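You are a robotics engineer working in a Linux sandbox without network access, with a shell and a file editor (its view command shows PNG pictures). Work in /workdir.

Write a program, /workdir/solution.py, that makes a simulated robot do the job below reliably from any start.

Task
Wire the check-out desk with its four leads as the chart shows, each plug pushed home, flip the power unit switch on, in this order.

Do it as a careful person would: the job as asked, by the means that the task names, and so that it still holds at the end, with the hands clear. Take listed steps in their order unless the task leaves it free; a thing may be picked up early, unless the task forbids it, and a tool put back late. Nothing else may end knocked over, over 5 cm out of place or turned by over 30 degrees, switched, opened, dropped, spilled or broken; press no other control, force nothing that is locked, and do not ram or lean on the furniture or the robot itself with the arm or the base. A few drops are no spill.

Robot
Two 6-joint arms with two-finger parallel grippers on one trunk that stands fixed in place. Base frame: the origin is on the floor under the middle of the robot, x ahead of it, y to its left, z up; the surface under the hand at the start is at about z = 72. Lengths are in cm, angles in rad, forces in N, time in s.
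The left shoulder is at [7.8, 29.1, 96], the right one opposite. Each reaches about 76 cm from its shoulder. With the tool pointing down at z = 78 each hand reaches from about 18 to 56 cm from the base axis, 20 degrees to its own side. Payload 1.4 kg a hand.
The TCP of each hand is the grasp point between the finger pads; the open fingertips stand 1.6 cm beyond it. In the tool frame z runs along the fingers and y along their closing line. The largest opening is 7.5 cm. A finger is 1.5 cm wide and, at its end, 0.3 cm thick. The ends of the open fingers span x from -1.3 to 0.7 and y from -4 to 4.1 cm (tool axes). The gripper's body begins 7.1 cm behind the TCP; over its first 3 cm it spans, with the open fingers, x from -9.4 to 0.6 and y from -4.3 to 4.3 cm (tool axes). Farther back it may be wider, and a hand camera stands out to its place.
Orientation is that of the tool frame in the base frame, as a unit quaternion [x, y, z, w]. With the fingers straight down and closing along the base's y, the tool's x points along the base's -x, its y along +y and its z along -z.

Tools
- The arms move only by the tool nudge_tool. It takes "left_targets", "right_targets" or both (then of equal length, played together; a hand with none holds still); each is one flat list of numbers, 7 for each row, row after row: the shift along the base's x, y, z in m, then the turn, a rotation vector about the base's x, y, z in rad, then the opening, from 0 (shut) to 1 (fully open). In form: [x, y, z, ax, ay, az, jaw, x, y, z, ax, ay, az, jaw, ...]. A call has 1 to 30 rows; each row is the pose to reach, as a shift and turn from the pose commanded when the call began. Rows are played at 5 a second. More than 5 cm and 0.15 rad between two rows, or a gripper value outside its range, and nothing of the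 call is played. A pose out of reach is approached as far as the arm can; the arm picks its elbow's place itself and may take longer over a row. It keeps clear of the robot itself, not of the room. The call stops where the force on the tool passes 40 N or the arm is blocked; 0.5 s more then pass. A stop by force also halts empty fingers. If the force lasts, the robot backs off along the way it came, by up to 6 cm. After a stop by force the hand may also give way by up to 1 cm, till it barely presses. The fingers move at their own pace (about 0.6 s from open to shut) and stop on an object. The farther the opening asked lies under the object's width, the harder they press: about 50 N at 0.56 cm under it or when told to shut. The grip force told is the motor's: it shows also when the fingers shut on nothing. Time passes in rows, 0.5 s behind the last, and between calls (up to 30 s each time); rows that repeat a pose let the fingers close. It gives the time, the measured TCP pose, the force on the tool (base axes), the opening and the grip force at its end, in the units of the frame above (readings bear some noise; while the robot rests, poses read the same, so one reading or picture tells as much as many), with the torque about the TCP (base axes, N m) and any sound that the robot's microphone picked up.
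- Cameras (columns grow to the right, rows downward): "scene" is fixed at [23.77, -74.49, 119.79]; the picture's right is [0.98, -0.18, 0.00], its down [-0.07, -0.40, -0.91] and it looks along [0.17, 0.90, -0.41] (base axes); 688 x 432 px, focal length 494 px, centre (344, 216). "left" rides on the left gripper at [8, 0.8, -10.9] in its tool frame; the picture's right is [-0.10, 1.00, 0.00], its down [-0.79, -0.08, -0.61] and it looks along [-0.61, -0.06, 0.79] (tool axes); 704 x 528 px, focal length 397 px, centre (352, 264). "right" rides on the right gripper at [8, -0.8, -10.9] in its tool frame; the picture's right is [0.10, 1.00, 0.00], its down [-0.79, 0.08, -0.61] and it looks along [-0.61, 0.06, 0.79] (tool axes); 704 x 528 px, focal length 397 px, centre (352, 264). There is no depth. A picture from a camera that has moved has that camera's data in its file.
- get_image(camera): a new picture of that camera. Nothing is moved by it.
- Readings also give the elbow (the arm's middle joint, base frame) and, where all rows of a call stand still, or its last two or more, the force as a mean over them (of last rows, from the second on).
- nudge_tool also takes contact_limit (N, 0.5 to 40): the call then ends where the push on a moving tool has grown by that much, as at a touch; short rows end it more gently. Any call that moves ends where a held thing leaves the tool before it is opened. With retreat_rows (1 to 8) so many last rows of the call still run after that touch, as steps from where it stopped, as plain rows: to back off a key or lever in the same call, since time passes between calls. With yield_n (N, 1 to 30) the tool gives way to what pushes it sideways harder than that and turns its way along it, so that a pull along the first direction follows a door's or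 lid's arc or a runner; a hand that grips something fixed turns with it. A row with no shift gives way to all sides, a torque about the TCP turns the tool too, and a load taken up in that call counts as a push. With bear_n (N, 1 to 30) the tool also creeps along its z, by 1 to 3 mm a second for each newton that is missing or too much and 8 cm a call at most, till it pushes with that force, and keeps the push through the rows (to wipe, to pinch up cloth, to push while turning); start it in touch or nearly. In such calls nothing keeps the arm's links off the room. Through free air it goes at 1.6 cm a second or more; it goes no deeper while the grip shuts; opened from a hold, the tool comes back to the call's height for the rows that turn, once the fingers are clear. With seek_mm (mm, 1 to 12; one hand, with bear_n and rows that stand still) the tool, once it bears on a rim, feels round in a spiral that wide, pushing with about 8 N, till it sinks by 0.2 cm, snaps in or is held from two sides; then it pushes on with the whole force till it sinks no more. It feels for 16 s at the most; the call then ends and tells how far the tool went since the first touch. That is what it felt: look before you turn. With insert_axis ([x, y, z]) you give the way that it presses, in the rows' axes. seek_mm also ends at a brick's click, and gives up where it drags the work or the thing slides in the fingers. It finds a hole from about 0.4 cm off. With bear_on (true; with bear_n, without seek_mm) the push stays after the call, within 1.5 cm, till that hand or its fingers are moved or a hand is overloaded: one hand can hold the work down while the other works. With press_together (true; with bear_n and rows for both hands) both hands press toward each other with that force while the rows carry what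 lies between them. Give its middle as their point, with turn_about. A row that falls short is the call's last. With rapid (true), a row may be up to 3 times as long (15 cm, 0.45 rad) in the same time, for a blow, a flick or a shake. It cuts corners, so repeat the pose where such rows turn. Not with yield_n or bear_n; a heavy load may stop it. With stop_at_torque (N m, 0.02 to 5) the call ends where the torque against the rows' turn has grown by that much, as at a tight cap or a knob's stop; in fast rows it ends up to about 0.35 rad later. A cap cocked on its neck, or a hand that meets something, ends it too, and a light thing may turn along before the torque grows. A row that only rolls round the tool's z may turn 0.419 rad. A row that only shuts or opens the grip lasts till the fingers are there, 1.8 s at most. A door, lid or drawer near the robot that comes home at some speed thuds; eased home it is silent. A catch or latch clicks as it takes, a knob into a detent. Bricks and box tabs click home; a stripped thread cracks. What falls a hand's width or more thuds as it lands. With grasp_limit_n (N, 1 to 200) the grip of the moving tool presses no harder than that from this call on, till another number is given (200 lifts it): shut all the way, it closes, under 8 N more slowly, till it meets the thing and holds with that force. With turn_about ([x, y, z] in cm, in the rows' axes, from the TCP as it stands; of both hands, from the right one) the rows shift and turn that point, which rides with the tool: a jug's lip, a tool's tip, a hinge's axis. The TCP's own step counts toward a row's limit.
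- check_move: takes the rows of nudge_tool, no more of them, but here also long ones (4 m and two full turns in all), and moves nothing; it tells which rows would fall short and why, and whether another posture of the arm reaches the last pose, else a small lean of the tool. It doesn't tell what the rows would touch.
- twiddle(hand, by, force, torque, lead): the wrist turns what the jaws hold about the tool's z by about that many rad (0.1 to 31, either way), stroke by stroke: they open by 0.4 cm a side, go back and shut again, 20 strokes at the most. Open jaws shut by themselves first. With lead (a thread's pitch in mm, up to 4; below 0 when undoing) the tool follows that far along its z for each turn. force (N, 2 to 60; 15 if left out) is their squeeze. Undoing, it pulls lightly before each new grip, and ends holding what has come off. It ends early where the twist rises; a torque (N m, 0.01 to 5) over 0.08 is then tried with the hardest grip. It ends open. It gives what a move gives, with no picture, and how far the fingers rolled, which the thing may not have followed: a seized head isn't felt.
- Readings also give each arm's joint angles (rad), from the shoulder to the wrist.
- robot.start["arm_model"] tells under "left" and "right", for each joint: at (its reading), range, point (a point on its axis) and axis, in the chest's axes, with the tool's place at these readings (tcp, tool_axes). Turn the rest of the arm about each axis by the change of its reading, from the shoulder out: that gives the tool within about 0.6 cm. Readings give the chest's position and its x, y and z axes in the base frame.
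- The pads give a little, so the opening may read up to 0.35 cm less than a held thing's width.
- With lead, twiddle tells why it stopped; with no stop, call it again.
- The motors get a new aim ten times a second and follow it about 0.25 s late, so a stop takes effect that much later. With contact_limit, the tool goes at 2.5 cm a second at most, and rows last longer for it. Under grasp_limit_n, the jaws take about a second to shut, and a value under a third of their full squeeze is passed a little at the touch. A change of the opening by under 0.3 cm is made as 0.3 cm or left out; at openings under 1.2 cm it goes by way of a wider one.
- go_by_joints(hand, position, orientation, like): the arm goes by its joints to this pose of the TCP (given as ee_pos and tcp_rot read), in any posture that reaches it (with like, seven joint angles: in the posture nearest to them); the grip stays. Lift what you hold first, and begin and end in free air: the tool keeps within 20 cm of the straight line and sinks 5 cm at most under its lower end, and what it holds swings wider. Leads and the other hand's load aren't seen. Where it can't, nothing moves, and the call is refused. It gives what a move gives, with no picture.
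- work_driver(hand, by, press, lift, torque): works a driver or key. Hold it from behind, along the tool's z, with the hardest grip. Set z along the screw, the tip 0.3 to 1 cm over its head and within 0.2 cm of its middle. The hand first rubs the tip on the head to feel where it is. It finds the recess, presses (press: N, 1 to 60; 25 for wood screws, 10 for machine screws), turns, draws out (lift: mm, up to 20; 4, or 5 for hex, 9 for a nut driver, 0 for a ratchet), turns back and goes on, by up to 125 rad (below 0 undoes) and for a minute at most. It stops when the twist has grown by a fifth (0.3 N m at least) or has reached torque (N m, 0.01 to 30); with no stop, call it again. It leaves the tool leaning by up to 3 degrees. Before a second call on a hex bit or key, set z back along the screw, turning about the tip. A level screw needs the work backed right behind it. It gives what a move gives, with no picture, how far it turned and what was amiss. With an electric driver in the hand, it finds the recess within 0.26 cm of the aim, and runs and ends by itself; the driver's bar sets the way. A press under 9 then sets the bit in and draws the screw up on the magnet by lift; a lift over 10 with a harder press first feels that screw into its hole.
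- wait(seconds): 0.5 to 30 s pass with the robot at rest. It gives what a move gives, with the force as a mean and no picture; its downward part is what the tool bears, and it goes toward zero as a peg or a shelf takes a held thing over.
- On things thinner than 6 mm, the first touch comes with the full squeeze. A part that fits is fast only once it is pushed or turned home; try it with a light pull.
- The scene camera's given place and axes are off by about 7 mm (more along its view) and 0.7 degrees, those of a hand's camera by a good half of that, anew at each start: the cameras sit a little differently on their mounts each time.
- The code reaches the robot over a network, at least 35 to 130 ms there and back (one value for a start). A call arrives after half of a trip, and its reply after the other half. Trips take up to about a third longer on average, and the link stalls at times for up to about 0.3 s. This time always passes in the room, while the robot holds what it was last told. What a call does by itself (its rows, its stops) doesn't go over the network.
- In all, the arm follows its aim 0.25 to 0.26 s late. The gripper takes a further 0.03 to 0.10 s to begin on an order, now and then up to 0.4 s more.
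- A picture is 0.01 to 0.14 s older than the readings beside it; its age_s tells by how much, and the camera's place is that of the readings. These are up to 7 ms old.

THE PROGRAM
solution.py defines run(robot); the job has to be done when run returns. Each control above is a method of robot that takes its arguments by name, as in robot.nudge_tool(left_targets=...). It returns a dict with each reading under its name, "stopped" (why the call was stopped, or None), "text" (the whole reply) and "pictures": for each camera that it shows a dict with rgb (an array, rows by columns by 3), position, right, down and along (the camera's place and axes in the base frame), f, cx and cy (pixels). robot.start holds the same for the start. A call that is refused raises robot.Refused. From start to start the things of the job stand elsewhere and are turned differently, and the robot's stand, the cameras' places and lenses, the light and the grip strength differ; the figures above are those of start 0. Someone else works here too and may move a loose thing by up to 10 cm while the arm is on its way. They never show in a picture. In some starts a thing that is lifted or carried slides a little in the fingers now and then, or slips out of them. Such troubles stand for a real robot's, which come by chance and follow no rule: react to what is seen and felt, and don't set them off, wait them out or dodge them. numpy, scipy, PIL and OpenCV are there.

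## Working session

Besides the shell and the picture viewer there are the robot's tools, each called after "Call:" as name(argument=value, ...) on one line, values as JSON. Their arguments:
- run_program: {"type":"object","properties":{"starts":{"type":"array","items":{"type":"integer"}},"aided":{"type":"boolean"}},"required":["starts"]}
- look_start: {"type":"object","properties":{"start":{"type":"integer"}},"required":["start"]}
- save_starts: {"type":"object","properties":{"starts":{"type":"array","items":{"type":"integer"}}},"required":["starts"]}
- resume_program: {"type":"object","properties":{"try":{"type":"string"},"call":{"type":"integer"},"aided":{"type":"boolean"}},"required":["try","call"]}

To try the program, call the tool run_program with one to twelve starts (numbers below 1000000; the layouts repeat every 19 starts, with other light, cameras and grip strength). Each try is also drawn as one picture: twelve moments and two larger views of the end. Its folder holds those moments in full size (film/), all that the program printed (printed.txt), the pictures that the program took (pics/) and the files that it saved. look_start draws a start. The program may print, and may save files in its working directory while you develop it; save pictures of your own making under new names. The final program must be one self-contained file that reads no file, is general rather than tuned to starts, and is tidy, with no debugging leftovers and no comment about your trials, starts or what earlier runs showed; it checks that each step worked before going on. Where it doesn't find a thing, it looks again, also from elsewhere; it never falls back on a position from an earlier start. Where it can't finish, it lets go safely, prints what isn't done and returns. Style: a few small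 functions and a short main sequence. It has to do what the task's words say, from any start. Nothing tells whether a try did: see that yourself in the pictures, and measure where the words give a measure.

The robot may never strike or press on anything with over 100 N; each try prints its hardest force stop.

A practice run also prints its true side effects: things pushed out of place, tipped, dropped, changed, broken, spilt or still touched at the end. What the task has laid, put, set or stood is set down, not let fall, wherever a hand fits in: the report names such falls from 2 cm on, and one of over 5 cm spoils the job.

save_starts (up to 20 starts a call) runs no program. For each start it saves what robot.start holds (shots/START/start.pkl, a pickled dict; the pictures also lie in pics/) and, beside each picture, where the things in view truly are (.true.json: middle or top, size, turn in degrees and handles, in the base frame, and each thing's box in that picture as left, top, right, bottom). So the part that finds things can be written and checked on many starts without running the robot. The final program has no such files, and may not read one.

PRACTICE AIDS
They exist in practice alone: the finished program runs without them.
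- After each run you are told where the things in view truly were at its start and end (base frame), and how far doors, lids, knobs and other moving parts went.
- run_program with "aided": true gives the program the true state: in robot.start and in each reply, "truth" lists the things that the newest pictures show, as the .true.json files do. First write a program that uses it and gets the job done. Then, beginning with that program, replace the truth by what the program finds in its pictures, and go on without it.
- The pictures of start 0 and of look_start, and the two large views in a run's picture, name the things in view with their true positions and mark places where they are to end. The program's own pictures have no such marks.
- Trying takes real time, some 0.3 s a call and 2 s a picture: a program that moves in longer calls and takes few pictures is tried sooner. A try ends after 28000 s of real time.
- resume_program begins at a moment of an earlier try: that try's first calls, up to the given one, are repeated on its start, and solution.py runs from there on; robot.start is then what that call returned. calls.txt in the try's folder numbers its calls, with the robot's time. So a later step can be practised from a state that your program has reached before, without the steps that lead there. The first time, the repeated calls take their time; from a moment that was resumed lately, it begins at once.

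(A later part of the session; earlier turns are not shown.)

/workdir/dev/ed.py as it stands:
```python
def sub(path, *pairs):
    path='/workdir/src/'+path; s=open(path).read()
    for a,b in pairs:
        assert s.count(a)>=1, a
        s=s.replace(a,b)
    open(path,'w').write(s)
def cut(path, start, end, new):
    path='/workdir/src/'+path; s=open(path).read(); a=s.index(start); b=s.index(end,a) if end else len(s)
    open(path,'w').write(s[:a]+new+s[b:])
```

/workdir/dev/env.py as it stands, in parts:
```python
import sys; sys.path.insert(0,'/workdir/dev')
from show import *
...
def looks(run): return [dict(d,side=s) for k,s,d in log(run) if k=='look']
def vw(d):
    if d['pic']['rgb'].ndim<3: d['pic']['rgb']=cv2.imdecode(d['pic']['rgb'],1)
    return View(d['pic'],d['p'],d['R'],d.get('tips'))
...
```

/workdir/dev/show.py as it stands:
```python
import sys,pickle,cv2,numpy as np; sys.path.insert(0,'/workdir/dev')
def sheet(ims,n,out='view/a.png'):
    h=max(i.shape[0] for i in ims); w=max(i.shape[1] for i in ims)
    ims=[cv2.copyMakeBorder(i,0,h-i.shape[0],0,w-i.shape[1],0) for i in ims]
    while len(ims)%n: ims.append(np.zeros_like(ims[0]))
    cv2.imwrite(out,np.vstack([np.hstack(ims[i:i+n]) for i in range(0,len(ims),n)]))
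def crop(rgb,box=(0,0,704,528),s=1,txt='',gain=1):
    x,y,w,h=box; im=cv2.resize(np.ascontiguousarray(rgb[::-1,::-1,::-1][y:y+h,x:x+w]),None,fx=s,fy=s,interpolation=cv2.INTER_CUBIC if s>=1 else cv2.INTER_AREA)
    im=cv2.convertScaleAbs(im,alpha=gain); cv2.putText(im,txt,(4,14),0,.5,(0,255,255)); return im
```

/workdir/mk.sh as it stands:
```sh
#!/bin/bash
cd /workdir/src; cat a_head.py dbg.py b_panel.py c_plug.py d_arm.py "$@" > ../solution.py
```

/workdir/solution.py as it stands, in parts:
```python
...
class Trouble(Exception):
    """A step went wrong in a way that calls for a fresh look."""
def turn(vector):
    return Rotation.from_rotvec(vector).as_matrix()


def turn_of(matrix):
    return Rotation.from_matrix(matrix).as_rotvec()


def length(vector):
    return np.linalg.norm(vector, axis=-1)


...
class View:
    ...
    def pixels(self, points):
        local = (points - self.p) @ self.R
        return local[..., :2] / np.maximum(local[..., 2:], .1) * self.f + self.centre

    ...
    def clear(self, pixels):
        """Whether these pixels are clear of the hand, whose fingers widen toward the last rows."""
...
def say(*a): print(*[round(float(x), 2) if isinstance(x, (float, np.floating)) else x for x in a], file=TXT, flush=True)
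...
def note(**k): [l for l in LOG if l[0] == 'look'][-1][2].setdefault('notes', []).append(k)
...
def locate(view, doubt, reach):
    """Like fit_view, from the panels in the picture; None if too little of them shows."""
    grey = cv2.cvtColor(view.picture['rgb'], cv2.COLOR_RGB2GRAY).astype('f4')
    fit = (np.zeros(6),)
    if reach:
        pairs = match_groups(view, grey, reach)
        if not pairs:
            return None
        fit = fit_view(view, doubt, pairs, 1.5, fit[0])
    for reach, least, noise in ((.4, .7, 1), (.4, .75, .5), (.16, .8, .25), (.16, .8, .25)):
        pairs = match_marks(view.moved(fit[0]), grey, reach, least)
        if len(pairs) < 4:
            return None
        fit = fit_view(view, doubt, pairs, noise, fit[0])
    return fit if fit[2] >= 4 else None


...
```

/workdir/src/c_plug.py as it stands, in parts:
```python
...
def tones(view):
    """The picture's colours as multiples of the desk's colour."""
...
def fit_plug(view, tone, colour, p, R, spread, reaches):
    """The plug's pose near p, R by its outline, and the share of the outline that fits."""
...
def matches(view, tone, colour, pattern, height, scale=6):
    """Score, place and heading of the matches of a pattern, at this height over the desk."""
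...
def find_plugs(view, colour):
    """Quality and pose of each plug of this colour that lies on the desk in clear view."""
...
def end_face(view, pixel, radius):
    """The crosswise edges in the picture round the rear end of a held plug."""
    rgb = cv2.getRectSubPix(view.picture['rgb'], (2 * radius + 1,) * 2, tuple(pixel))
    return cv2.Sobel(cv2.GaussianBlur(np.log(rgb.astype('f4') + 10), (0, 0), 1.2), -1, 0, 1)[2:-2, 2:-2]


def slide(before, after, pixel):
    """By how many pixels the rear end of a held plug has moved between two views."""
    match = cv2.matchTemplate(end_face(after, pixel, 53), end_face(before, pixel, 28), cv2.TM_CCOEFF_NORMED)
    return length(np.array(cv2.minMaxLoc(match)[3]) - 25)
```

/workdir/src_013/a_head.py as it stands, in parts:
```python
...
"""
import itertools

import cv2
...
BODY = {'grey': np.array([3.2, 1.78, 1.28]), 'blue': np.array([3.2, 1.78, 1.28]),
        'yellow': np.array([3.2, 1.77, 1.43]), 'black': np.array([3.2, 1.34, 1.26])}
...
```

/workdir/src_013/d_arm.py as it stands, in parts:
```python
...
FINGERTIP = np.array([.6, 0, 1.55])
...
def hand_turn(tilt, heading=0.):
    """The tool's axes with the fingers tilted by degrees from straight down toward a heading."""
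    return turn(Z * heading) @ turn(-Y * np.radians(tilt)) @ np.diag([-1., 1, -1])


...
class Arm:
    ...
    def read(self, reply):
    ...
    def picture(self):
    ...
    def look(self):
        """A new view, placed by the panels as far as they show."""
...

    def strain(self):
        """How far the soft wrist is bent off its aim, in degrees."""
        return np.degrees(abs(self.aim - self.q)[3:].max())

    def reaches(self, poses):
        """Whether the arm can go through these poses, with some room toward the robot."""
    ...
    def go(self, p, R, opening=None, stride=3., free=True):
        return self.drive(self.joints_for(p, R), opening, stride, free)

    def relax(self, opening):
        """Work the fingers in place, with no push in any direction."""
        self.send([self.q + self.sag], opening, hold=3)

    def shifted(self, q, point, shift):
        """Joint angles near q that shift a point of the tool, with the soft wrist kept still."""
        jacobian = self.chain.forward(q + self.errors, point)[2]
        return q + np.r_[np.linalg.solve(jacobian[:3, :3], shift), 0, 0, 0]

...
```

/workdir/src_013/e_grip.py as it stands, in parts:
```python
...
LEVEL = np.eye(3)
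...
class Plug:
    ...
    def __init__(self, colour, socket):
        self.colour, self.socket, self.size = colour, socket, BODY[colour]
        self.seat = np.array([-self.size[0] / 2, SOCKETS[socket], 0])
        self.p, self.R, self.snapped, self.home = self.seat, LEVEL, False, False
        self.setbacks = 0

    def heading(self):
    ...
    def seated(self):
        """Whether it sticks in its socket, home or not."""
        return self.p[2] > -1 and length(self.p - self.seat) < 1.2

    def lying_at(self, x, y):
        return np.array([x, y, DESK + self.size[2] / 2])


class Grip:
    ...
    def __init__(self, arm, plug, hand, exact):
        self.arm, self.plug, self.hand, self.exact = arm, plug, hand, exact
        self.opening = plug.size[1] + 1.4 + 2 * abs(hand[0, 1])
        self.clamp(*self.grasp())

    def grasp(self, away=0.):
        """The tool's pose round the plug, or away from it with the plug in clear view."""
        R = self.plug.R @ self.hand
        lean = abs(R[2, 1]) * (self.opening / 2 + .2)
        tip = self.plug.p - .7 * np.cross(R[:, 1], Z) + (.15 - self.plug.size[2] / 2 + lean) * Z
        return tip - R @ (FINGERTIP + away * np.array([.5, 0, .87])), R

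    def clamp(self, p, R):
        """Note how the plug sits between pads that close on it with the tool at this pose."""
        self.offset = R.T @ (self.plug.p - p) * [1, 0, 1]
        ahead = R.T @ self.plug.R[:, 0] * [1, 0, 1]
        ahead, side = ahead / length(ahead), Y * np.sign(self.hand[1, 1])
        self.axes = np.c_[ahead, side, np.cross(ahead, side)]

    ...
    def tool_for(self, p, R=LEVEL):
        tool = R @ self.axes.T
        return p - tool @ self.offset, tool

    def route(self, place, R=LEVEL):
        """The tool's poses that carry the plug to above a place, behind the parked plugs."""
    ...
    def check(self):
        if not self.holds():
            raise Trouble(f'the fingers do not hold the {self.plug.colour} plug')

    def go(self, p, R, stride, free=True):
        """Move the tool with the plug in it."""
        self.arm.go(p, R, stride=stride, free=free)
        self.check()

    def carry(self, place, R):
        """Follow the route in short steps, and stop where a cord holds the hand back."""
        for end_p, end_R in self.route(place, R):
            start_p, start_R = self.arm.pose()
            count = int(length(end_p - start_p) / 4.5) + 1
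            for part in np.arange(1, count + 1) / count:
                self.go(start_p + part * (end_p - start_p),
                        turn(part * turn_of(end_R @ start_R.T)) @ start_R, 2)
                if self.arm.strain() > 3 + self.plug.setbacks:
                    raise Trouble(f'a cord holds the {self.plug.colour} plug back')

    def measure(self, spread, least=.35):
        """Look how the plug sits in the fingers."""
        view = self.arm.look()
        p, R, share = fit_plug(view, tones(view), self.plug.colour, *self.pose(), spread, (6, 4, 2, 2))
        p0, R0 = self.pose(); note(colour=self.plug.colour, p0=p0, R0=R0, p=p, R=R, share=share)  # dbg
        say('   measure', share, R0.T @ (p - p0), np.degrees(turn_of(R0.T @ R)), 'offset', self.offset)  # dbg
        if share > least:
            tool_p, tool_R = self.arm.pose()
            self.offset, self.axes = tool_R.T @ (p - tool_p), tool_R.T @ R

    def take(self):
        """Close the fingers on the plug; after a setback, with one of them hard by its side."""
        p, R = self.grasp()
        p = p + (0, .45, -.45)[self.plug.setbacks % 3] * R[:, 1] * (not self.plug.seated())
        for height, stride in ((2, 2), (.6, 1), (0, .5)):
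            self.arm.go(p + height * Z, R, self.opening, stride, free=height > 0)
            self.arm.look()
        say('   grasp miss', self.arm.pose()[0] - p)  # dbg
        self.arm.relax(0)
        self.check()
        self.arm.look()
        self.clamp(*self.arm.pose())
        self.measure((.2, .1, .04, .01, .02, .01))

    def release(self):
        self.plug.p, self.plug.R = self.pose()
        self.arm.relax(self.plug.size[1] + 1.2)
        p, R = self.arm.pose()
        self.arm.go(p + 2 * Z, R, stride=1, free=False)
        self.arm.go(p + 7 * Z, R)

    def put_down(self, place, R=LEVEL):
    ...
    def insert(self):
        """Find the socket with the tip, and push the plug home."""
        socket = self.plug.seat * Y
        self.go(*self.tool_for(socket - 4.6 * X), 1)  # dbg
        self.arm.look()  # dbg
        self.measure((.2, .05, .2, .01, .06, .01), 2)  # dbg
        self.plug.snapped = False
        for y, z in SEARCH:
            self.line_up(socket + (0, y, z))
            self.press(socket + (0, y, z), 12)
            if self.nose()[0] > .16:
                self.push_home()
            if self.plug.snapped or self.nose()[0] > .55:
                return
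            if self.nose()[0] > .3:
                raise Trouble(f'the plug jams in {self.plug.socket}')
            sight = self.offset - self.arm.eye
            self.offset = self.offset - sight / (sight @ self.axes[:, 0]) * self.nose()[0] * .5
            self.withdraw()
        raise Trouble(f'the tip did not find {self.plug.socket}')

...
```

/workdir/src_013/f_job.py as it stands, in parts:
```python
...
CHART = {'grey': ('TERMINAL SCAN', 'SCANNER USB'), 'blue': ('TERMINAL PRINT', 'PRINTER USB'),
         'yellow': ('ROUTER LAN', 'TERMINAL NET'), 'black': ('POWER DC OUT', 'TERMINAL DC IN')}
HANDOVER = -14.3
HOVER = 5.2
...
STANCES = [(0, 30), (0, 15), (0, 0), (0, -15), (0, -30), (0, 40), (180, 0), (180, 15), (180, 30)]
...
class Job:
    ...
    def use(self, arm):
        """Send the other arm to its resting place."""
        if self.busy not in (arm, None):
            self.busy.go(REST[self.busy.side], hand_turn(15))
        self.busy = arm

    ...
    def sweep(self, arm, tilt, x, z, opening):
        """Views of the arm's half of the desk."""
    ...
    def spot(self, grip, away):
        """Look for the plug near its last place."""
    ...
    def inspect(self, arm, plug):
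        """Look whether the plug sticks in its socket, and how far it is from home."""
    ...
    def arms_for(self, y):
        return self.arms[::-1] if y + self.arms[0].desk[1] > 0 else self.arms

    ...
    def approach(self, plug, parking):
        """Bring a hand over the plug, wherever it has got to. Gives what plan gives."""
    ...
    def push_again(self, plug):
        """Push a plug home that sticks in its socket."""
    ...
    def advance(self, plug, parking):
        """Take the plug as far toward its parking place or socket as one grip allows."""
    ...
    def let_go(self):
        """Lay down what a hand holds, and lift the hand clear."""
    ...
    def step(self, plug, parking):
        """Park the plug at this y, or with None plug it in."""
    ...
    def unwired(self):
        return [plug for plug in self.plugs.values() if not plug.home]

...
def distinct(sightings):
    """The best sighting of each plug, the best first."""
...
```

```bash
cd /workdir && cat src/f_job.py; cat dev/ed.py; cat dev/sum.py
```

```text
# ---------------------------------------------------------------- the job

CHART = {'grey': ('TERMINAL SCAN', 'SCANNER USB'), 'blue': ('TERMINAL PRINT', 'PRINTER USB'),
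         'yellow': ('ROUTER LAN', 'TERMINAL NET'), 'black': ('POWER DC OUT', 'TERMINAL DC IN')}
HANDOVER = -14.3
HOVER = 5.2
# Each step takes the plug for a socket to a parking place at this y, or plugs it in (None).
# The long leads cross the desk end by end, so that no cord is pulled taut, covers a waiting
# plug or is hooked through another.
STEPS = [('TERMINAL PRINT', None), ('PRINTER USB', None), ('POWER DC OUT', 2.8),
         ('SCANNER USB', -2.8), ('TERMINAL NET', None), ('ROUTER LAN', None),
         ('TERMINAL SCAN', HANDOVER), ('TERMINAL DC IN', 15), ('SCANNER USB', 28),
         ('TERMINAL SCAN', -2.8), ('SCANNER USB', None), ('POWER DC OUT', HANDOVER),
         ('TERMINAL SCAN', None), ('TERMINAL DC IN', None), ('POWER DC OUT', None)]
REST = {'left': np.array([-11, 28, 14]), 'right': np.array([-11, -35, 14])}
SWEEP = {'left': (2, 13, 23, 33), 'right': (-8, -18, -28, -38)}
# degrees by which a hand may be turned round and tilted, leant off the window or the panels,
# and set askew to a plug
STANCES = [(0, 30), (0, 15), (0, 0), (0, -15), (0, -30), (0, 40), (180, 0), (180, 15), (180, 30)]
LEANS = [0 * X, 10 * X, 18 * X, -18 * Y]
SWERVES = [(0, 12, -12, 25, -25), (40, -40)]
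ROCKER = np.array([4.3, -37.5, 3.3])


class Job:
    def __init__(self, robot):
        self.arms = [Arm(robot, 'right'), Arm(robot, 'left')]
        self.plugs = {socket: Plug(colour, socket) for colour in CHART for socket in CHART[colour]}
        self.busy, self.grip, self.switched_on = None, None, False

    def use(self, arm):
        """Send the other arm to its resting place."""
        if self.busy not in (arm, None):
            self.busy.go(REST[self.busy.side], hand_turn(15))
        self.busy = arm

    def find_desk(self):
        for arm, y in zip(self.arms, (-20, 20)):
            arm.desk = self.arms[0].desk
            for tilt, shift in ((20, 0), (10, -8), (20, 5), (0, -12)):
                arm.go(np.array([33, y + shift * np.sign(y), 91]) - arm.desk, hand_turn(tilt))
                if arm.find_desk():
                    break
            else:
                raise Trouble(f'the {arm.side} hand did not find the desk')
            say('desk', arm.side, arm.desk, np.degrees(arm.errors))  # dbg
            arm.go(REST[arm.side], hand_turn(15))

    def sweep(self, arm, tilt, x, z, opening):
        """Views of the arm's half of the desk."""
        self.use(arm)
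        views = []
        for y in SWEEP[arm.side]:
            arm.go(np.array([x - arm.desk[0], y, z]), hand_turn(tilt), opening)
            views.append(arm.look())
        return views

    def find_fingers(self):
        for arm in self.arms:
            if not any(arm.find_fingers(self.sweep(arm, tilt, 29, 11, FULL_GAP)) for tilt in (-5, -12)):
                raise Trouble(f'the {arm.side} camera did not find the fingertips')

    def loose(self, colour):
        return [plug for plug in self.plugs.values() if plug.colour == colour and not plug.seated()]

    def survey(self, colours, first=False):
        """Look over the whole desk for the loose plugs of these colours."""
        seen = {colour: [] for colour in colours}
        loose = {c: [self.plugs[s] for s in CHART[c]] if first else self.loose(c) for c in colours}
        for (tilt, x, z), arm in itertools.product(((-5, 29, 11), (-15, 26, 9), (5, 33, 7)),
                                                   sorted(self.arms, key=lambda a: a is not self.busy)):
            for view, colour in itertools.product(self.sweep(arm, tilt, x, z, 0), colours):
                seen[colour] += find_plugs(view, colour)
            best = {colour: distinct(seen[colour])[:len(loose[colour])] for colour in colours}
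            say('SURVEY', *[f'{c[:3]} {q:.2f} {p[:2]} {np.degrees(np.arctan2(R[1, 0], R[0, 0])):.0f};' for c in colours for q, p, R in distinct(seen[c])])  # dbg
            if all(len(best[colour]) == len(loose[colour]) for colour in colours):
                break
        for colour in colours:
            order = min(itertools.permutations(loose[colour], len(best[colour])), key=lambda plugs: sum(
                length(plug.p - p) ** 2 for plug, (_, p, _) in zip(plugs, best[colour])))
            for plug, (_, p, R) in zip(order, best[colour]):
                plug.p, plug.R = p, R
        if any(len(best[colour]) < len(loose[colour]) for colour in colours):
            raise Trouble('a plug is not to be seen')

    def spot(self, grip, away):
        """Look for the plug near its last place."""
        arm, plug = grip.arm, grip.plug
        arm.go(*grip.grasp(away), grip.opening)
        found = find_plugs(arm.look(), plug.colour)
        say('   spot', plug.p, *[f'{q:.2f} {p[:2]} {np.degrees(np.arctan2(R[1, 0], R[0, 0])):.0f};' for q, p, R in found])  # dbg
        found = [(p, R) for _, p, R in found
                 if min(self.loose(plug.colour), key=lambda other: length(other.p - p)) is plug]
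        if found:
            plug.p, plug.R = min(found, key=lambda pose: length(pose[0] - plug.p))
            note(colour=plug.colour, p=plug.p, R=plug.R, share=0)  # dbg
        return bool(found)

    def inspect(self, arm, plug):
        """Look whether the plug sticks in its socket, and how far it is from home."""
        self.use(arm)
        arm.go(plug.seat + (-2, 0, 7), hand_turn(25))
        view = arm.look()
        p, R, share = fit_plug(view, tones(view), plug.colour, plug.seat - .2 * X, LEVEL,
                               (.5, .05, .05, .01, .03, .03), (9, 5, 3, 2))
        note(colour=plug.colour, p=p, R=R, share=share)  # dbg
        say('   inspect', plug.socket, share, p - plug.seat)  # dbg
        plug.snapped &= bool(share > .35 and p[0] > plug.seat[0] - .3)
        plug.home = plug.snapped
        if share > .35:
            plug.p, plug.R = p, R
        elif plug.seated():
            plug.p = plug.lying_at(-5, plug.seat[1])

    def arms_for(self, y):
        return self.arms[::-1] if y + self.arms[0].desk[1] > 0 else self.arms

    def grips(self, arm, plug):
        """The grips by which the arm can lift the plug, the one for plugging in first."""
        for (flip, tilt), swerves in [(stance, swerves) for swerves in SWERVES for stance in STANCES]:
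            for lean, swerve in itertools.product(LEANS, swerves):
                hand = plug.R.T @ turn(np.radians(lean)) @ hand_turn(
                    tilt, plug.heading() + np.radians(flip + swerve))
                exact = (flip, tilt) == STANCES[0] and not any(lean) and abs(swerve) < 20
                grip = Grip(arm, plug, hand, exact)
                poses = [grip.grasp(HOVER), grip.grasp()]
                if all(arm.fits(*pose) for pose in poses):
                    self.use(arm)
                    if arm.reaches(poses):
                        grip.label = flip, tilt, lean, swerve  # dbg
                        yield grip
                    break

    def places(self, plug, y):
        """Free places to lay the plug down on its way to y, the best first."""
        places = [plug.lying_at(x, at + shift) for at in (y, HANDOVER, min(plug.p[1], 30))
                  for shift in (0, 1.5, -1.5, 3, -3) for x in (-5, -7.5, -10.5, -13, -16)]
        others = [other.p for other in self.plugs.values() if other is not plug]
        free = [place for place in places if (abs(place - others)[:, :2] > (5, 3.6)).any(1).all()]
        return sorted(free, key=lambda place: abs(place[1] - y) - place[0])

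    def plan(self, plug, parking):
        """A grip, and the place and turn to which it takes the plug."""
        y = plug.seat[1] if parking is None else parking
        arms = self.arms_for((plug.p[1] + y) / 2)
        for arm in arms if parking is None else ():
            grip = next(self.grips(arm, plug), None)
            if grip and grip.exact and arm.reaches(grip.route(plug.seat) + [grip.tool_for(plug.seat)]):
                return grip, plug.seat, LEVEL
        grips = {}
        for R in LEVEL, turn(Z * plug.heading() / 2):
            for place, arm in itertools.product(self.places(plug, y), arms):
                if length(place - plug.p) < 1.5 and length(turn_of(R.T @ plug.R)) < .2:
                    continue
                if arm not in grips:
                    grips[arm] = list(itertools.islice(self.grips(arm, plug), 3))
                for grip in grips[arm]:
                    poses = grip.route(place, R) + [grip.tool_for(place, R)]
                    if all(arm.fits(*pose) for pose in poses):
                        self.use(arm)
                        if arm.reaches(poses):
                            return grip, place, R
        self.survey([plug.colour])
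        raise Trouble(f'no hand can move the {plug.colour} plug')

    def approach(self, plug, parking):
        """Bring a hand over the plug, wherever it has got to. Gives what plan gives."""
        for _ in range(6):
            plan = grip, place, _ = self.plan(plug, parking)
            say('  plan', grip.arm.side, grip.label, 'from', plug.p, round(np.degrees(plug.heading())), 'to', place)  # dbg
            self.use(grip.arm)
            last_p, last_R = plug.p, plug.R
            if not any(self.spot(grip, away) for away in (HOVER, HOVER, HOVER + 1.5)):
                self.survey([plug.colour])
            elif length(plug.p - last_p) < .8 and length(turn_of(plug.R.T @ last_R)) < .12:
                return plan
        raise Trouble(f'the {plug.colour} plug is not where it was seen')

    def push_again(self, plug):
        """Push a plug home that sticks in its socket."""
        arm = self.arms_for(plug.seat[1])[0]
        self.inspect(arm, plug)
        if plug.seated() and not plug.home:
            self.grip = Grip(arm, plug, hand_turn(30), True)
            arm.go(*self.grip.grasp(HOVER), self.grip.opening)
            self.grip.take()
            self.grip.push_home()
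            self.finish()

    def finish(self):
        grip, self.grip = self.grip, None
        grip.release()
        self.inspect(grip.arm, grip.plug)

    def advance(self, plug, parking):
        """Take the plug as far toward its parking place or socket as one grip allows."""
        grip, place, R = self.approach(plug, parking)
        self.grip = grip
        grip.take()
        grip.carry(place, R)
        if place is plug.seat:
            grip.insert()
            self.finish()
        else:
            grip.put_down(place, R)
            self.grip = None

    def let_go(self):
        """Lay down what a hand holds, and lift the hand clear."""
        grip, self.grip = self.grip, None
        if grip is None:
            return
        arm, plug = grip.arm, grip.plug
        at_socket = grip.nose()[0] > -.3 and abs(grip.nose()[2]) < 1
        try:
            if grip.holds():
                grip.withdraw()
                plug.p, plug.R = grip.pose()
                R = turn(Z * plug.heading())
                place = min((place for place in self.places(plug, plug.p[1])
                             if arm.fits(*grip.tool_for(place, R))),
                            key=lambda place: length(place - plug.p), default=None)
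                if place is not None:
                    grip.go(*grip.tool_for(place + 2.8 * Z, R), 1)
                    return grip.put_down(place, R)
        except Trouble:
            pass
        grip.release()
        plug.p = plug.lying_at(*plug.p[:2])
        if at_socket:
            self.inspect(arm, plug)

    def step(self, plug, parking):
        """Park the plug at this y, or with None plug it in."""
        plug.setbacks = 0
        for _ in range(14):
            if plug.home or plug.setbacks > (6 if parking is None else 3) or (
                    parking is not None and abs(plug.p[1] - parking) < 3.2 and plug.p[0] > -8):
                return
            try:
                self.let_go()
                if plug.seated():
                    self.push_again(plug)
                else:
                    self.advance(plug, parking)
            except Trouble as trouble:
                plug.setbacks += 1
                say('TROUBLE', trouble)  # dbg
                print(f'{plug.socket}: {trouble}')

    def unwired(self):
        return [plug for plug in self.plugs.values() if not plug.home]

    def wire(self):
        for socket, parking in STEPS:
            say('STEP', socket, parking)  # dbg
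            self.step(self.plugs[socket], parking)
            self.let_go()
        for _ in range(3):
            for plug in sorted(self.plugs.values(), key=lambda plug: -plug.seat[1]):
                self.inspect(self.arms_for(plug.seat[1])[0], plug)
            if not self.unwired():
                return
            for plug in self.unwired():
                self.step(plug, None)
                self.let_go()
        raise Trouble('not every plug stays home')

    def rocker(self, arm):
        """Whether the rocker is on: then its face tilts away, and it looks shorter."""
        arm.go(ROCKER + (-6.3, 0, 10.5), hand_turn(30), 0)
        view = arm.look()
        rgb = view.flatten(view.picture['rgb'], ROCKER + (4, 2.5, 0), -Y / 20, -X / 20, (100, 150))
        red = rgb[..., 0] > 1.8 * rgb[..., 1:].max(-1) + 8
        rows = np.nonzero(red.sum(1) > 15)[0]
        if len(rows) < 40:
            raise Trouble('the switch is not to be seen')
        say('rocker', np.ptp(rows) / 20)  # dbg
        return np.ptp(rows) / 20 < 4.2

    def switch_on(self):
        arm, R = self.arms[0], hand_turn(42)
        self.use(arm)
        for ahead in (.7, .9, .5, None):
            self.switched_on = self.rocker(arm)
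            if self.switched_on or ahead is None:
                return
            over = ROCKER + ahead * X - R @ FINGERTIP
            for height in (5, 2.2, 1.4, .9, .5, .1, -.4):
                if arm.go(over + height * Z, R, stride=2 if height > 2 else .5, free=height > 1).get('heard'):
                    break
                arm.look()
            arm.go(over + 5 * Z, R, stride=1.5, free=False)


def distinct(sightings):
    """The best sighting of each plug, the best first."""
    kept = []
    for sighting in sorted(sightings, key=lambda sighting: -sighting[0]):
        if all(length(sighting[1] - other[1]) > 2.5 for other in kept):
            kept.append(sighting)
    return kept


def run(robot):
    job = Job(robot)
    try:
        job.find_desk()
        job.find_fingers()
        job.survey(list(CHART), first=True)
        job.wire()
        job.switch_on()
    except Trouble as trouble:
        print(f'Stopped: {trouble}.')
    finally: save()  # dbg
    try:
        job.let_go()
        job.use(None)
    except Trouble as trouble:
        print(f'A hand could not be cleared: {trouble}.')
    for plug in job.unwired():
        print(f'Not done: the {plug.colour} plug is not home in {plug.socket}.')
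    print('The desk is wired and switched on.' if job.switched_on else 'Not done: the switch is off.')
def sub(path, *pairs):
    path='/workdir/src/'+path; s=open(path).read()
    for a,b in pairs:
        assert s.count(a)>=1, a
        s=s.replace(a,b)
    open(path,'w').write(s)
def cut(path, start, end, new):
    path='/workdir/src/'+path; s=open(path).read(); a=s.index(start); b=s.index(end,a) if end else len(s)
    open(path,'w').write(s[:a]+new+s[b:])
# digest: only what went off the plain path
import sys,glob,re
for d in sorted(glob.glob(f'/workdir/runs/{sys.argv[1]}*'),key=lambda d:int(d.split('start')[-1])):
    T=open(d+'/log.txt').read(); steps=T.split('STEP ')
    print('==',d.split('/')[-1],'| snaps',len(re.findall(r'pressed.*snap',T)),'surveys',T.count('SURVEY'),'|',open(d+'/printed.txt').read().strip().split('\n')[-1][:80])
    for i,s in enumerate(steps):
        ev=[]; look=''
        for l in s.split('\n')[1:]:
            m=re.match(r' look (#\d+)',l)
            if m: look=m[1]
            l=re.sub(r' +',' ',l).replace('[ ','[')
            if l.startswith('TROUBLE'): ev.append(f'{look} {l[:90]}')
            elif l.startswith('SURVEY') and i: ev.append(f'{look} {l[:70]}')
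            elif '!!' in l and not re.search(r'!! heard: (snap|click)$',l): ev.append(f"{look} !!{l.split('!!')[1][:110]}")
            elif l.startswith(' pressed'):
                f=float(l.split()[1]); x=float(re.search(r'\[(\S+)',l)[1])
                if f>22 or (f==12 and x<.3): ev.append(f'{look}{l}'.replace(' None','').replace('nose ',''))
            elif l.startswith(' measure'):
                v=[float(a) for a in re.findall(r'-?\d+\.\d*',l)]
                if v[0]<.35 or max(map(abs,v[1:4]))>.2 or abs(v[5])>5.5: ev.append(f"{look}{l.split('offset')[0]}")
            elif l.startswith(' inspect'):
                v=[float(a) for a in re.findall(r'-?\d+\.\d*',l)]
                if v[0]<.45 or v[1]<-.2: ev.append(look+l)
        if ev: print('  ',s.split('\n')[0][:24].replace('TERMINAL ','') if i else 'setup','::',' | '.join(ev)[:int(sys.argv[2]) if len(sys.argv)>2 else 700])
```

```bash
cd /workdir && cat > /tmp/e1.py <<'EOF'
import sys; sys.path.insert(0,'/workdir/dev')
from ed import *
sub('d_arm.py',
 ('''    def strain(self):
        """How far the soft wrist is bent off its aim, in degrees."""
        return np.degrees(abs(self.aim - self.q)[3:].max())
''','''    def strain(self, sag):
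        """How far the soft wrist is bent off its aim, beyond a known sag, in degrees."""
        return np.degrees(abs(self.aim - self.q - sag)[3:].max())
'''))
sub('e_grip.py',
 ('''        self.p, self.R, self.snapped, self.home = self.seat, LEVEL, False, False
        self.setbacks = 0
''','''        self.p, self.R = self.lying_at(-10, self.seat[1]), LEVEL
        self.snapped, self.home, self.setbacks = False, False, 0
'''),
 ('''        self.clamp(*self.grasp())

''','''        self.clamp(*self.grasp())
        self.taken = None

'''))
cut('e_grip.py','    def carry(self','    def release(','''    def carry(self, place, R):
        """Follow the route in short steps; where a cord holds the hand back, go back along it."""
        trail, sag = [], self.arm.sag
        for end_p, end_R in self.route(place, R):
            start_p, start_R = self.arm.pose()
            count = int(length(end_p - start_p) / 4.2) + 1
            for part in np.arange(1, count + 1) / count:
                trail.append((start_p + part * (end_p - start_p),
                              turn(part * turn_of(end_R @ start_R.T)) @ start_R))
                self.go(*trail[-1], 2)
                say('   strain', self.arm.strain(sag))  # dbg
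                if self.arm.strain(sag) > 3 + 1.5 * self.plug.setbacks:
                    self.arm.sag = sag
                    for pose in trail[-2::-1]:
                        self.go(*pose, 2)
                    raise Trouble(f'a cord holds the {self.plug.colour} plug back')

    def measure(self):
        """Look how the plug sits in the fingers."""
        view = self.arm.look()
        p, R, share = fit_plug(view, tones(view), self.plug.colour, *self.pose(),
                               (.2, .1, .04, .01, .02, .01), (6, 4, 2, 2))
        p0, R0 = self.pose(); note(colour=self.plug.colour, p0=p0, R0=R0, p=p, R=R, share=share)  # dbg
        say('   measure', share, R0.T @ (p - p0), np.degrees(turn_of(R0.T @ R)), 'offset', self.offset)  # dbg
        if share > .35:
            tool_p, tool_R = self.arm.pose()
            self.offset, self.axes = tool_R.T @ (p - tool_p), tool_R.T @ R
        p, R = self.pose()
        self.taken = view, view.pixels(p + R @ [-self.plug.size[0] / 2, 0, -.2])

    def check_hold(self):
        """Look whether the plug has slid, and leaves the fingers room before the panel."""
        self.check()
        view = self.arm.look()
        say('   slide', slide(*self.taken, view), self.offset)  # dbg
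        if slide(*self.taken, view) > 4.5 + 3 * self.plug.setbacks or self.offset[0] > .45:
            raise Trouble(f'the {self.plug.colour} plug sits badly in the fingers')

    def take(self):
        """Close the fingers on the plug; after a setback, with one of them hard by its side."""
        p, R = self.grasp()
        p = p + (0, .45, -.45)[self.plug.setbacks % 3] * R[:, 1] * (not self.plug.seated())
        self.arm.descend(p, R, self.opening)
        say('   grasp miss', self.arm.pose()[0] - p)  # dbg
        self.arm.relax(0)
        self.check()
        self.arm.look()
        self.clamp(*self.arm.pose())
        self.measure()

''')
sub('e_grip.py',
 ('''                self.check()
                arm.look()
            for _ in range(10):''','''                self.check_hold()
            for _ in range(10):'''),
 ('''        self.go(*self.tool_for(socket - 4.6 * X), 1)  # dbg
        self.arm.look()  # dbg
        self.measure((.2, .05, .2, .01, .06, .01), 2)  # dbg
''',''),
 ('''        self.arm.relax(self.plug.size[1] + 1.2)
        p, R = self.arm.pose()
        self.arm.go(p + 2 * Z, R, stride=1, free=False)
        self.arm.go(p + 7 * Z, R)
''','''        self.arm.leave(self.plug.size[1] + 1.2)
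'''))
sub('d_arm.py',
 ('''    def shifted(self''','''    def descend(self, p, R, opening):
        """Come down to a pose by sight."""
        for height, stride in ((2, 2), (.6, 1), (0, .5)):
            for _ in range(3):
                self.go(p + height * Z, R, opening, stride, free=height > 0)
                self.look()
                if length((self.pose()[0] - p)[:2]) < .35:
                    break

    def leave(self, opening):
        """Open the fingers, and lift them clear."""
        self.relax(opening)
        p, R = self.pose()
        self.go(p + 2 * Z, R, stride=1, free=False)
        self.go(p + 7 * Z, R)

    def shifted(self'''))
sub('c_plug.py',('def slide(before, after, pixel):','def slide(before, pixel, after):'),
 ('"""By how many pixels the rear end of a held plug has moved between two views."""','"""How far the rear end of a held plug has moved from its pixel in an earlier view."""'))

sub('f_job.py',
 ("('POWER DC OUT', 2.8),","('POWER DC OUT', 3.4),"),
 ("('TERMINAL SCAN', -2.8),","('TERMINAL SCAN', -.8),"),
 ("        self.busy, self.grip, self.switched_on = None, None, False\n","        self.busy, self.grip, self.setbacks, self.switched_on = None, None, 0, False\n"),
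 ("ROCKER = np.array","PATIENCE = 24\nROCKER = np.array"))
cut('f_job.py','    def survey(','    def spot(','''    def identify(self, colour, sightings):
        """The best sighting of each loose plug of this colour, by where the plugs were last."""
        loose = self.loose(colour)
        best = distinct(sightings)[:len(loose)]
        order = min(itertools.permutations(loose, len(best)), key=lambda plugs: sum(
            length(plug.p - p) ** 2 for plug, (_, p, _) in zip(plugs, best)))
        return dict(zip(order, best))

    def survey(self, wanted):
        """Look over the desk for these plugs, and tell whether all were seen."""
        sightings, found = {plug.colour: [] for plug in wanted}, {}
        arms = sorted(self.arms, key=lambda arm: arm is not self.busy)
        for (tilt, x, z), arm in itertools.product(((-5, 29, 11), (-15, 26, 9), (5, 33, 7)), arms):
            views = self.sweep(arm, tilt, x, z, 0)
            for colour, seen in sightings.items():
                seen += [sighting for view in views for sighting in find_plugs(view, colour)]
            found = {plug: sighting for colour, seen in sightings.items()
                     for plug, sighting in self.identify(colour, seen).items()}
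            say('SURVEY', *[f'{c[:3]} {q:.2f} {p[:2]} {np.degrees(np.arctan2(R[1, 0], R[0, 0])):.0f};' for c in sightings for q, p, R in distinct(sightings[c])])  # dbg
            if all(plug in found and found[plug][0] > 1.6 for plug in wanted):
                break
        for plug, (_, p, R) in found.items():
            plug.p, plug.R = p, R
        return all(plug in found for plug in wanted)

''')
sub('f_job.py',
 ('''                exact = (flip, tilt) == STANCES[0] and not any(lean) and abs(swerve) < 20
''','''                exact = ((flip, tilt) == STANCES[0] and not any(lean) and abs(swerve) < 20
                         and plug.R[2, 2] > .99)
'''))
cut('f_job.py','    def places(','    def plan(','''    def places(self, plug, y, reach=3):
        """Free places to lay the plug down on its way to y, the best first."""
        places = [plug.lying_at(x, at + shift) for at in (y, HANDOVER, min(plug.p[1], 30))
                  for shift in np.arange(reach, -reach - 1, -1.5) for x in (-5, -7.5, -10.5, -13, -16)]
        for other in self.plugs.values():
            room = (np.inf if other.seated() else 5, 3.6)
            places = [place for place in places if other is plug or any(abs(place - other.p)[:2] > room)]
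        return sorted(places, key=lambda place: abs(place[1] - y) - place[0])

''')
sub('f_job.py',
 ('"""A grip, and the place and turn to which it takes the plug."""','"""A grip, and the place and turn to which it takes the plug; None if there is none."""'),
 ('''        self.survey([plug.colour])
        raise Trouble(f'no hand can move the {plug.colour} plug')
''','''        return None
'''))
cut('f_job.py','    def approach(','    def push_again(','''    def approach(self, plug, parking):
        """Bring a hand over the plug, wherever it has got to. Gives what plan gives."""
        for _ in range(5):
            plan, last_p, last_R = self.plan(plug, parking), plug.p, plug.R
            if plan: say('  plan', plan[0].arm.side, plan[0].label, 'from', plug.p, round(np.degrees(plug.heading())), 'to', plan[1])  # dbg
            if not (plan and self.spot(plan[0]) or self.survey([plug])):
                return None
            if length(plug.p - last_p) < .8 and length(turn_of(plug.R.T @ last_R)) < .12:
                return plan
        return None

    def tug(self, plug):
        """Draw a plug that is hidden or hemmed in into the open, by its cord."""
        x, y = np.clip(plug.p[:2], (-14, -38), (-3, 33))
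        arm = self.arms_for(y)[0]
        self.use(arm)
        arm.go(np.array([x - 3, y, 8]), hand_turn(0), 0)
        view = arm.look()
        lane = min((place[1] for place in self.places(plug, y, 6)), key=lambda at: abs(at - y), default=y)
        shift = np.array([-4.5 if x > -11 else 6, np.clip(lane - plug.p[1], -4, 4), 0])
        pieces = sorted(matches(view, tones(view), plug.colour, cord_pattern, .3),
                        key=lambda piece: abs(length(piece[1] - plug.p) - 4 - plug.setbacks))
        say('TUG', plug.p, shift, *[f'{q:.2f} {p[:2]} {np.degrees(h):.0f};' for q, p, h in pieces[:5]])  # dbg
        for (_, place, heading), tilt in itertools.product(pieces[:5], (20, 0, -20)):
            R = hand_turn(tilt, (heading + np.pi / 2) % np.pi - np.pi / 2)
            p = place - .2 * Z - R @ FINGERTIP
            pull = [(p + way, R) for way in (Z, Z + shift / 2, Z + shift, .4 * Z + shift)]
            if arm.reaches([(p + 4 * Z, R), (p, R), *pull]):
                say('   tug at', place, tilt)  # dbg
                arm.go(p + 4 * Z, R, 2.8)
                arm.look()
                arm.descend(p, R, 2.8)
                arm.relax(0)
                for pose in pull:
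                    arm.go(*pose, stride=1, free=False)
                arm.leave(2.8)
                plug.p = plug.lying_at(*(plug.p + shift)[:2])
                return

''')
cut('f_job.py','    def spot(','    def inspect(','''    def spot(self, grip):
        """Look for the plug from over its last place, and tell whether it was seen."""
        arm, plug = grip.arm, grip.plug
        self.use(arm)
        for away in (HOVER, HOVER, HOVER + 1.5):
            arm.go(*grip.grasp(away), grip.opening)
            found = find_plugs(arm.look(), plug.colour)
            say('   spot', plug.p, *[f'{q:.2f} {p[:2]} {np.degrees(np.arctan2(R[1, 0], R[0, 0])):.0f};' for q, p, R in found])  # dbg
            found = [(p, R) for _, p, R in found
                     if min(self.loose(plug.colour), key=lambda other: length(other.p - p)) is plug]
            if found:
                plug.p, plug.R = min(found, key=lambda pose: length(pose[0] - plug.p))
                note(colour=plug.colour, p=plug.p, R=plug.R, share=0)  # dbg
                return True
        return False

''')
sub('f_job.py',
 ('''        grip, place, R = self.approach(plug, parking)
        self.grip = grip
        grip.take()
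''','''        plan = self.approach(plug, parking)
        if plan is None:
            self.tug(plug)
            raise Trouble(f'the {plug.colour} plug was hidden or hemmed in')
        grip, place, R = plan
        if self.busy is not grip.arm or length(grip.arm.pose()[0] - grip.grasp(HOVER)[0]) > 3:
            self.use(grip.arm)
            grip.arm.go(*grip.grasp(HOVER), grip.opening)
            grip.arm.look()
        self.grip = grip
        grip.take()
'''),
 ("self.places(plug, plug.p[1])\n","self.places(plug, plug.p[1], 6)\n"),
 ("job.survey(list(CHART), first=True)","job.survey(job.unwired())"))
cut('f_job.py','    def step(','    def unwired(','''    def step(self, plug, parking):
        """Park the plug at this y, or with None plug it in."""
        plug.setbacks = 0
        parked = parking is not None and abs(plug.p[1] - parking) < 1.6 and plug.p[0] > -8
        for _ in range(10 if parking is None else 5):
            if plug.home or parked:
                return
            try:
                if plug.seated():
                    self.push_again(plug)
                else:
                    self.advance(plug, parking)
                    parked = parking is not None and abs(plug.p[1] - parking) < 3.1
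            except Trouble as trouble:
                say('TROUBLE', trouble)  # dbg
                print(f'{plug.socket}: {trouble}.')
                self.let_go()
                plug.setbacks += 1
                self.setbacks += 1
                if self.setbacks > PATIENCE:
                    raise Trouble('too much has gone wrong') from trouble

''')
sub('f_job.py',
 ('''            self.step(self.plugs[socket], parking)
            self.let_go()
''','''            self.step(self.plugs[socket], parking)
'''),
 ('''                self.step(plug, None)
                self.let_go()
''','''                self.step(plug, None)
'''))
EOF
python3 /tmp/e1.py && ./mk.sh e_grip.py f_job.py && python3 -c "import ast;ast.parse(open('solution.py').read())" && cat dev/slide.py dev/env.py
```

```text
import sys,glob; sys.path.insert(0,'dev')
from env import *
def edges(view):
    g=cv2.GaussianBlur(np.log(view.picture['rgb'].astype('f4')+10),(0,0),1.2)
    return np.dstack([cv2.Sobel(g,-1,1,0),cv2.Sobel(g,-1,0,1)])
def patch(view,pixel,r):
    return cv2.getRectSubPix(view.picture['rgb'],(2*r+1,2*r+1),tuple(pixel))
out=[]
for r in sorted(glob.glob('runs/01[23]*')):
    L=looks(r[5:]+'/'); last=None
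    for i,d in enumerate(L[:700]):
        if d['tag']=='measure<take': last=d
        if d['tag']=='measure<insert':
            n=last['notes'][-1]; a,b=vw(last),vw(d)
            px=a.pixels(n['p']+n['R']@[-1.6,0,-.2])
            A,B=patch(a,px,28),patch(b,px,53)
            A,B=[(np.log(x.astype('f4')+10)) for x in (A,B)]
            A,B=[cv2.Sobel(cv2.GaussianBlur(x,(0,0),1.2),-1,0,1)[2:-2,2:-2] for x in (A,B)]
            m=cv2.matchTemplate(B,A,cv2.TM_CCOEFF_NORMED); _,s,_,loc=cv2.minMaxLoc(m)
            out.append((r[5:].replace('_start','/'),i,n['colour'],loc[0]-25,loc[1]-25,round(s,2),round(float(m[25,25]),2)))
for c in BODY:
    o=[x for x in out if x[2]==c]; v=np.array([x[3:] for x in o]); print(c,len(o),'dv',np.unique(v[:,1],return_counts=True),'min score',v[:,2].min())
    print('   ',[x[:2]+x[3:] for x in o if max(abs(x[3]),abs(x[4]))>2])
import sys; sys.path.insert(0,'/workdir/dev')
from show import *
import glob
for f in('a_head','b_panel','c_plug'): exec(open(f'/workdir/src/{f}.py').read())
np.set_printoptions(precision=2,suppress=True,linewidth=200)
def rundir(run): return (glob.glob(f'/workdir/runs/{run}') or glob.glob(f'/workdir/runs/{run}*'))[0]
def log(run): return pickle.load(open(rundir(run)+'/log.pkl','rb'))
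def looks(run): return [dict(d,side=s) for k,s,d in log(run) if k=='look']
def vw(d):
    if d['pic']['rgb'].ndim<3: d['pic']['rgb']=cv2.imdecode(d['pic']['rgb'],1)
    return View(d['pic'],d['p'],d['R'],d.get('tips'))
def overlay(v,colour,p,R,r=75,s=3,txt='',gain=1.5):
    t=tones(v); pts,nr=outline(v,colour,p,R); px=outline_pixels(v,p,R,pts,nr); off,f=find_edges(v,t,colour,px,nr,2)
    c=v.pixels(p).round(); im=cv2.getRectSubPix(v.picture['rgb'],(2*r+1,2*r+1),tuple(c))[:,:,::-1]
    im=cv2.convertScaleAbs(cv2.resize(im,None,fx=s,fy=s,interpolation=cv2.INTER_CUBIC),alpha=gain)
    for a,n,o,k in zip(px,nr,off,f):
        cv2.circle(im,tuple(((a+n*o*k-c+r+.5)*s).astype(int)),1,(0,255,0) if k and abs(o)<1 else (0,255,255) if k else (0,0,255),-1)
    im=im[::-1,::-1].copy(); cv2.putText(im,txt,(3,14),0,.5,(0,255,255)); return im
```

```bash
cd /workdir && cat > /tmp/e2.py <<'EOF'
import sys; sys.path.insert(0,'/workdir/dev')
from ed import *
sub('f_job.py',
 ('''        if self.busy is not grip.arm or length(grip.arm.pose()[0] - grip.grasp(HOVER)[0]) > 3:
            self.use(grip.arm)
            grip.arm.go(*grip.grasp(HOVER), grip.opening)
            grip.arm.look()
''',''),
 ('''            if not (plan and self.spot(plan[0]) or self.survey([plug])):
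                return None
            if length(plug.p - last_p) < .8 and length(turn_of(plug.R.T @ last_R)) < .12:
                return plan
''','''            spotted = plan and self.spot(plan[0])
            if not (spotted or self.survey([plug])):
                return None
            if length(plug.p - last_p) < .8 and length(turn_of(plug.R.T @ last_R)) < .12:
                if plan and not spotted:
                    self.hover(plan[0])
                return plan
'''),
 ('''    def spot(self, grip):
        """Look for the plug from over its last place, and tell whether it was seen."""
        arm, plug = grip.arm, grip.plug
        self.use(arm)
        for away in (HOVER, HOVER, HOVER + 1.5):
            arm.go(*grip.grasp(away), grip.opening)
            found = find_plugs(arm.look(), plug.colour)
''','''    def hover(self, grip, away=HOVER):
        self.use(grip.arm)
        grip.arm.go(*grip.grasp(away), grip.opening)
        return grip.arm.look()

    def spot(self, grip):
        """Look for the plug from over its last place, and tell whether it was seen."""
        plug = grip.plug
        for away in (HOVER, HOVER, HOVER + 1.5):
            found = find_plugs(self.hover(grip, away), plug.colour)
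'''),
 ('''            arm.go(*self.grip.grasp(HOVER), self.grip.opening)
''','''            self.hover(self.grip)
'''),
 ('''                arm.go(p + 4 * Z, R, 2.8)
                arm.look()
                arm.descend(p, R, 2.8)
                arm.relax(0)
                for pose in pull:
                    arm.go(*pose, stride=1, free=False)
                arm.leave(2.8)
''','''                arm.go(p + 4 * Z, R, CORD_GAP)
                arm.look()
                try:
                    arm.descend(p, R, CORD_GAP)
                    arm.relax(0)
                    for pose in pull:
                        arm.go(*pose, stride=1, free=False)
                finally:
                    arm.leave(CORD_GAP)
'''),
 ('PATIENCE = 24\n','CORD_GAP = 2.8\nPATIENCE = 24\n'),
 ('''                self.let_go()
                plug.setbacks += 1
''','''                with contextlib.suppress(Trouble):
                    self.let_go()
                plug.setbacks += 1
'''))
sub('a_head.py',('import itertools\n','import contextlib\nimport itertools\n'))
EOF
python3 /tmp/e2.py && ./mk.sh e_grip.py f_job.py && python3 -c "import ast;ast.parse(open('solution.py').read())"
cat > dev/slide2.py <<'EOF'
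import sys,glob; sys.path.insert(0,'dev')
from env import *
out=[]
for r in sorted(glob.glob('runs/01[23]*')):
    L=looks(r[5:]+'/'); last=None; k=9
    for i,d in enumerate(L[:700]):
        if d['tag']=='measure<take': last=d; k=0
        if d['tag']=='line_up<insert' and k<2:
            k+=1
            n=last['notes'][-1]; a,b=vw(last),vw(d)
            px=a.pixels(n['p']+n['R']@[-1.6,0,-.2])
            out.append((r[5:].replace('_start','/'),i,n['colour'],round(float(slide(a,px,b)),1)))
for c in BODY:
    o=[x for x in out if x[2]==c]; v=np.array([x[3] for x in o]); print(c,len(o),np.unique(v,return_counts=True))
    print('   ',[x[:2]+x[3:] for x in o if x[3]>2.5])
EOF
python3 dev/slide2.py
```

```text
grey 70 (array([0. , 1. , 1.4, 6. , 6.1, 9.1]), array([35, 30,  1,  1,  1,  2]))
    [('012/14', 228, 6.1), ('012/14', 229, 6.0), ('013/2', 190, 9.1), ('013/2', 191, 9.1)]
blue 76 (array([ 0. ,  1. , 25.5, 25.7]), array([65,  9,  1,  1]))
    [('013/3', 51, 25.5), ('013/3', 52, 25.7)]
yellow 78 (array([0. , 1. , 1.4, 3. , 4. ]), array([59, 10,  3,  4,  2]))
    [('012/0', 104, 3.0), ('012/0', 105, 3.0), ('013/2', 105, 3.0), ('013/2', 106, 3.0), ('013/3', 129, 4.0), ('013/3', 130, 4.0)]
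black 66 (array([ 0. ,  1. , 18.7]), array([54, 11,  1]))
    [('012/15', 338, 18.7)]
```

```bash
cd /workdir && cat > /tmp/v.py <<'EOF'
import sys,glob; sys.path.insert(0,'dev')
from env import *
ims=[]
for run,i in (('013_start3/',51),('012_start15/',338),('012_start14/',228)):
    L=looks(run); j=max(k for k in range(i) if L[k]['tag']=='measure<take'); n=L[j]['notes'][-1]
    a,b=vw(L[j]),vw(L[i]); px=a.pixels(n['p']+n['R']@[-1.6,0,-.2])
    m=cv2.matchTemplate(end_face(b,px,53),end_face(a,px,28),cv2.TM_CCOEFF_NORMED); print(run,m.max(),m[24:27,24:27].max(),cv2.minMaxLoc(m)[3])
    col=[]
    for v in (a,b):
        im=cv2.getRectSubPix(v.picture['rgb'],(161,161),tuple(px))[:,:,::-1].copy(); cv2.rectangle(im,(52,52),(108,108),(0,255,0),1)
        col.append(cv2.convertScaleAbs(cv2.resize(im,None,fx=2,fy=2),alpha=1.6))
    ims.append(np.vstack(col))
cv2.imwrite('view/a.png',np.hstack(ims))
EOF
rm -f view/a.png; python3 /tmp/v.py
```

```text
013_start3/ 0.4215204 -0.15813637 (20, 0)
012_start15/ 0.32288283 0.26500368 (43, 30)
012_start14/ 0.54930377 0.18733871 (24, 19)
```

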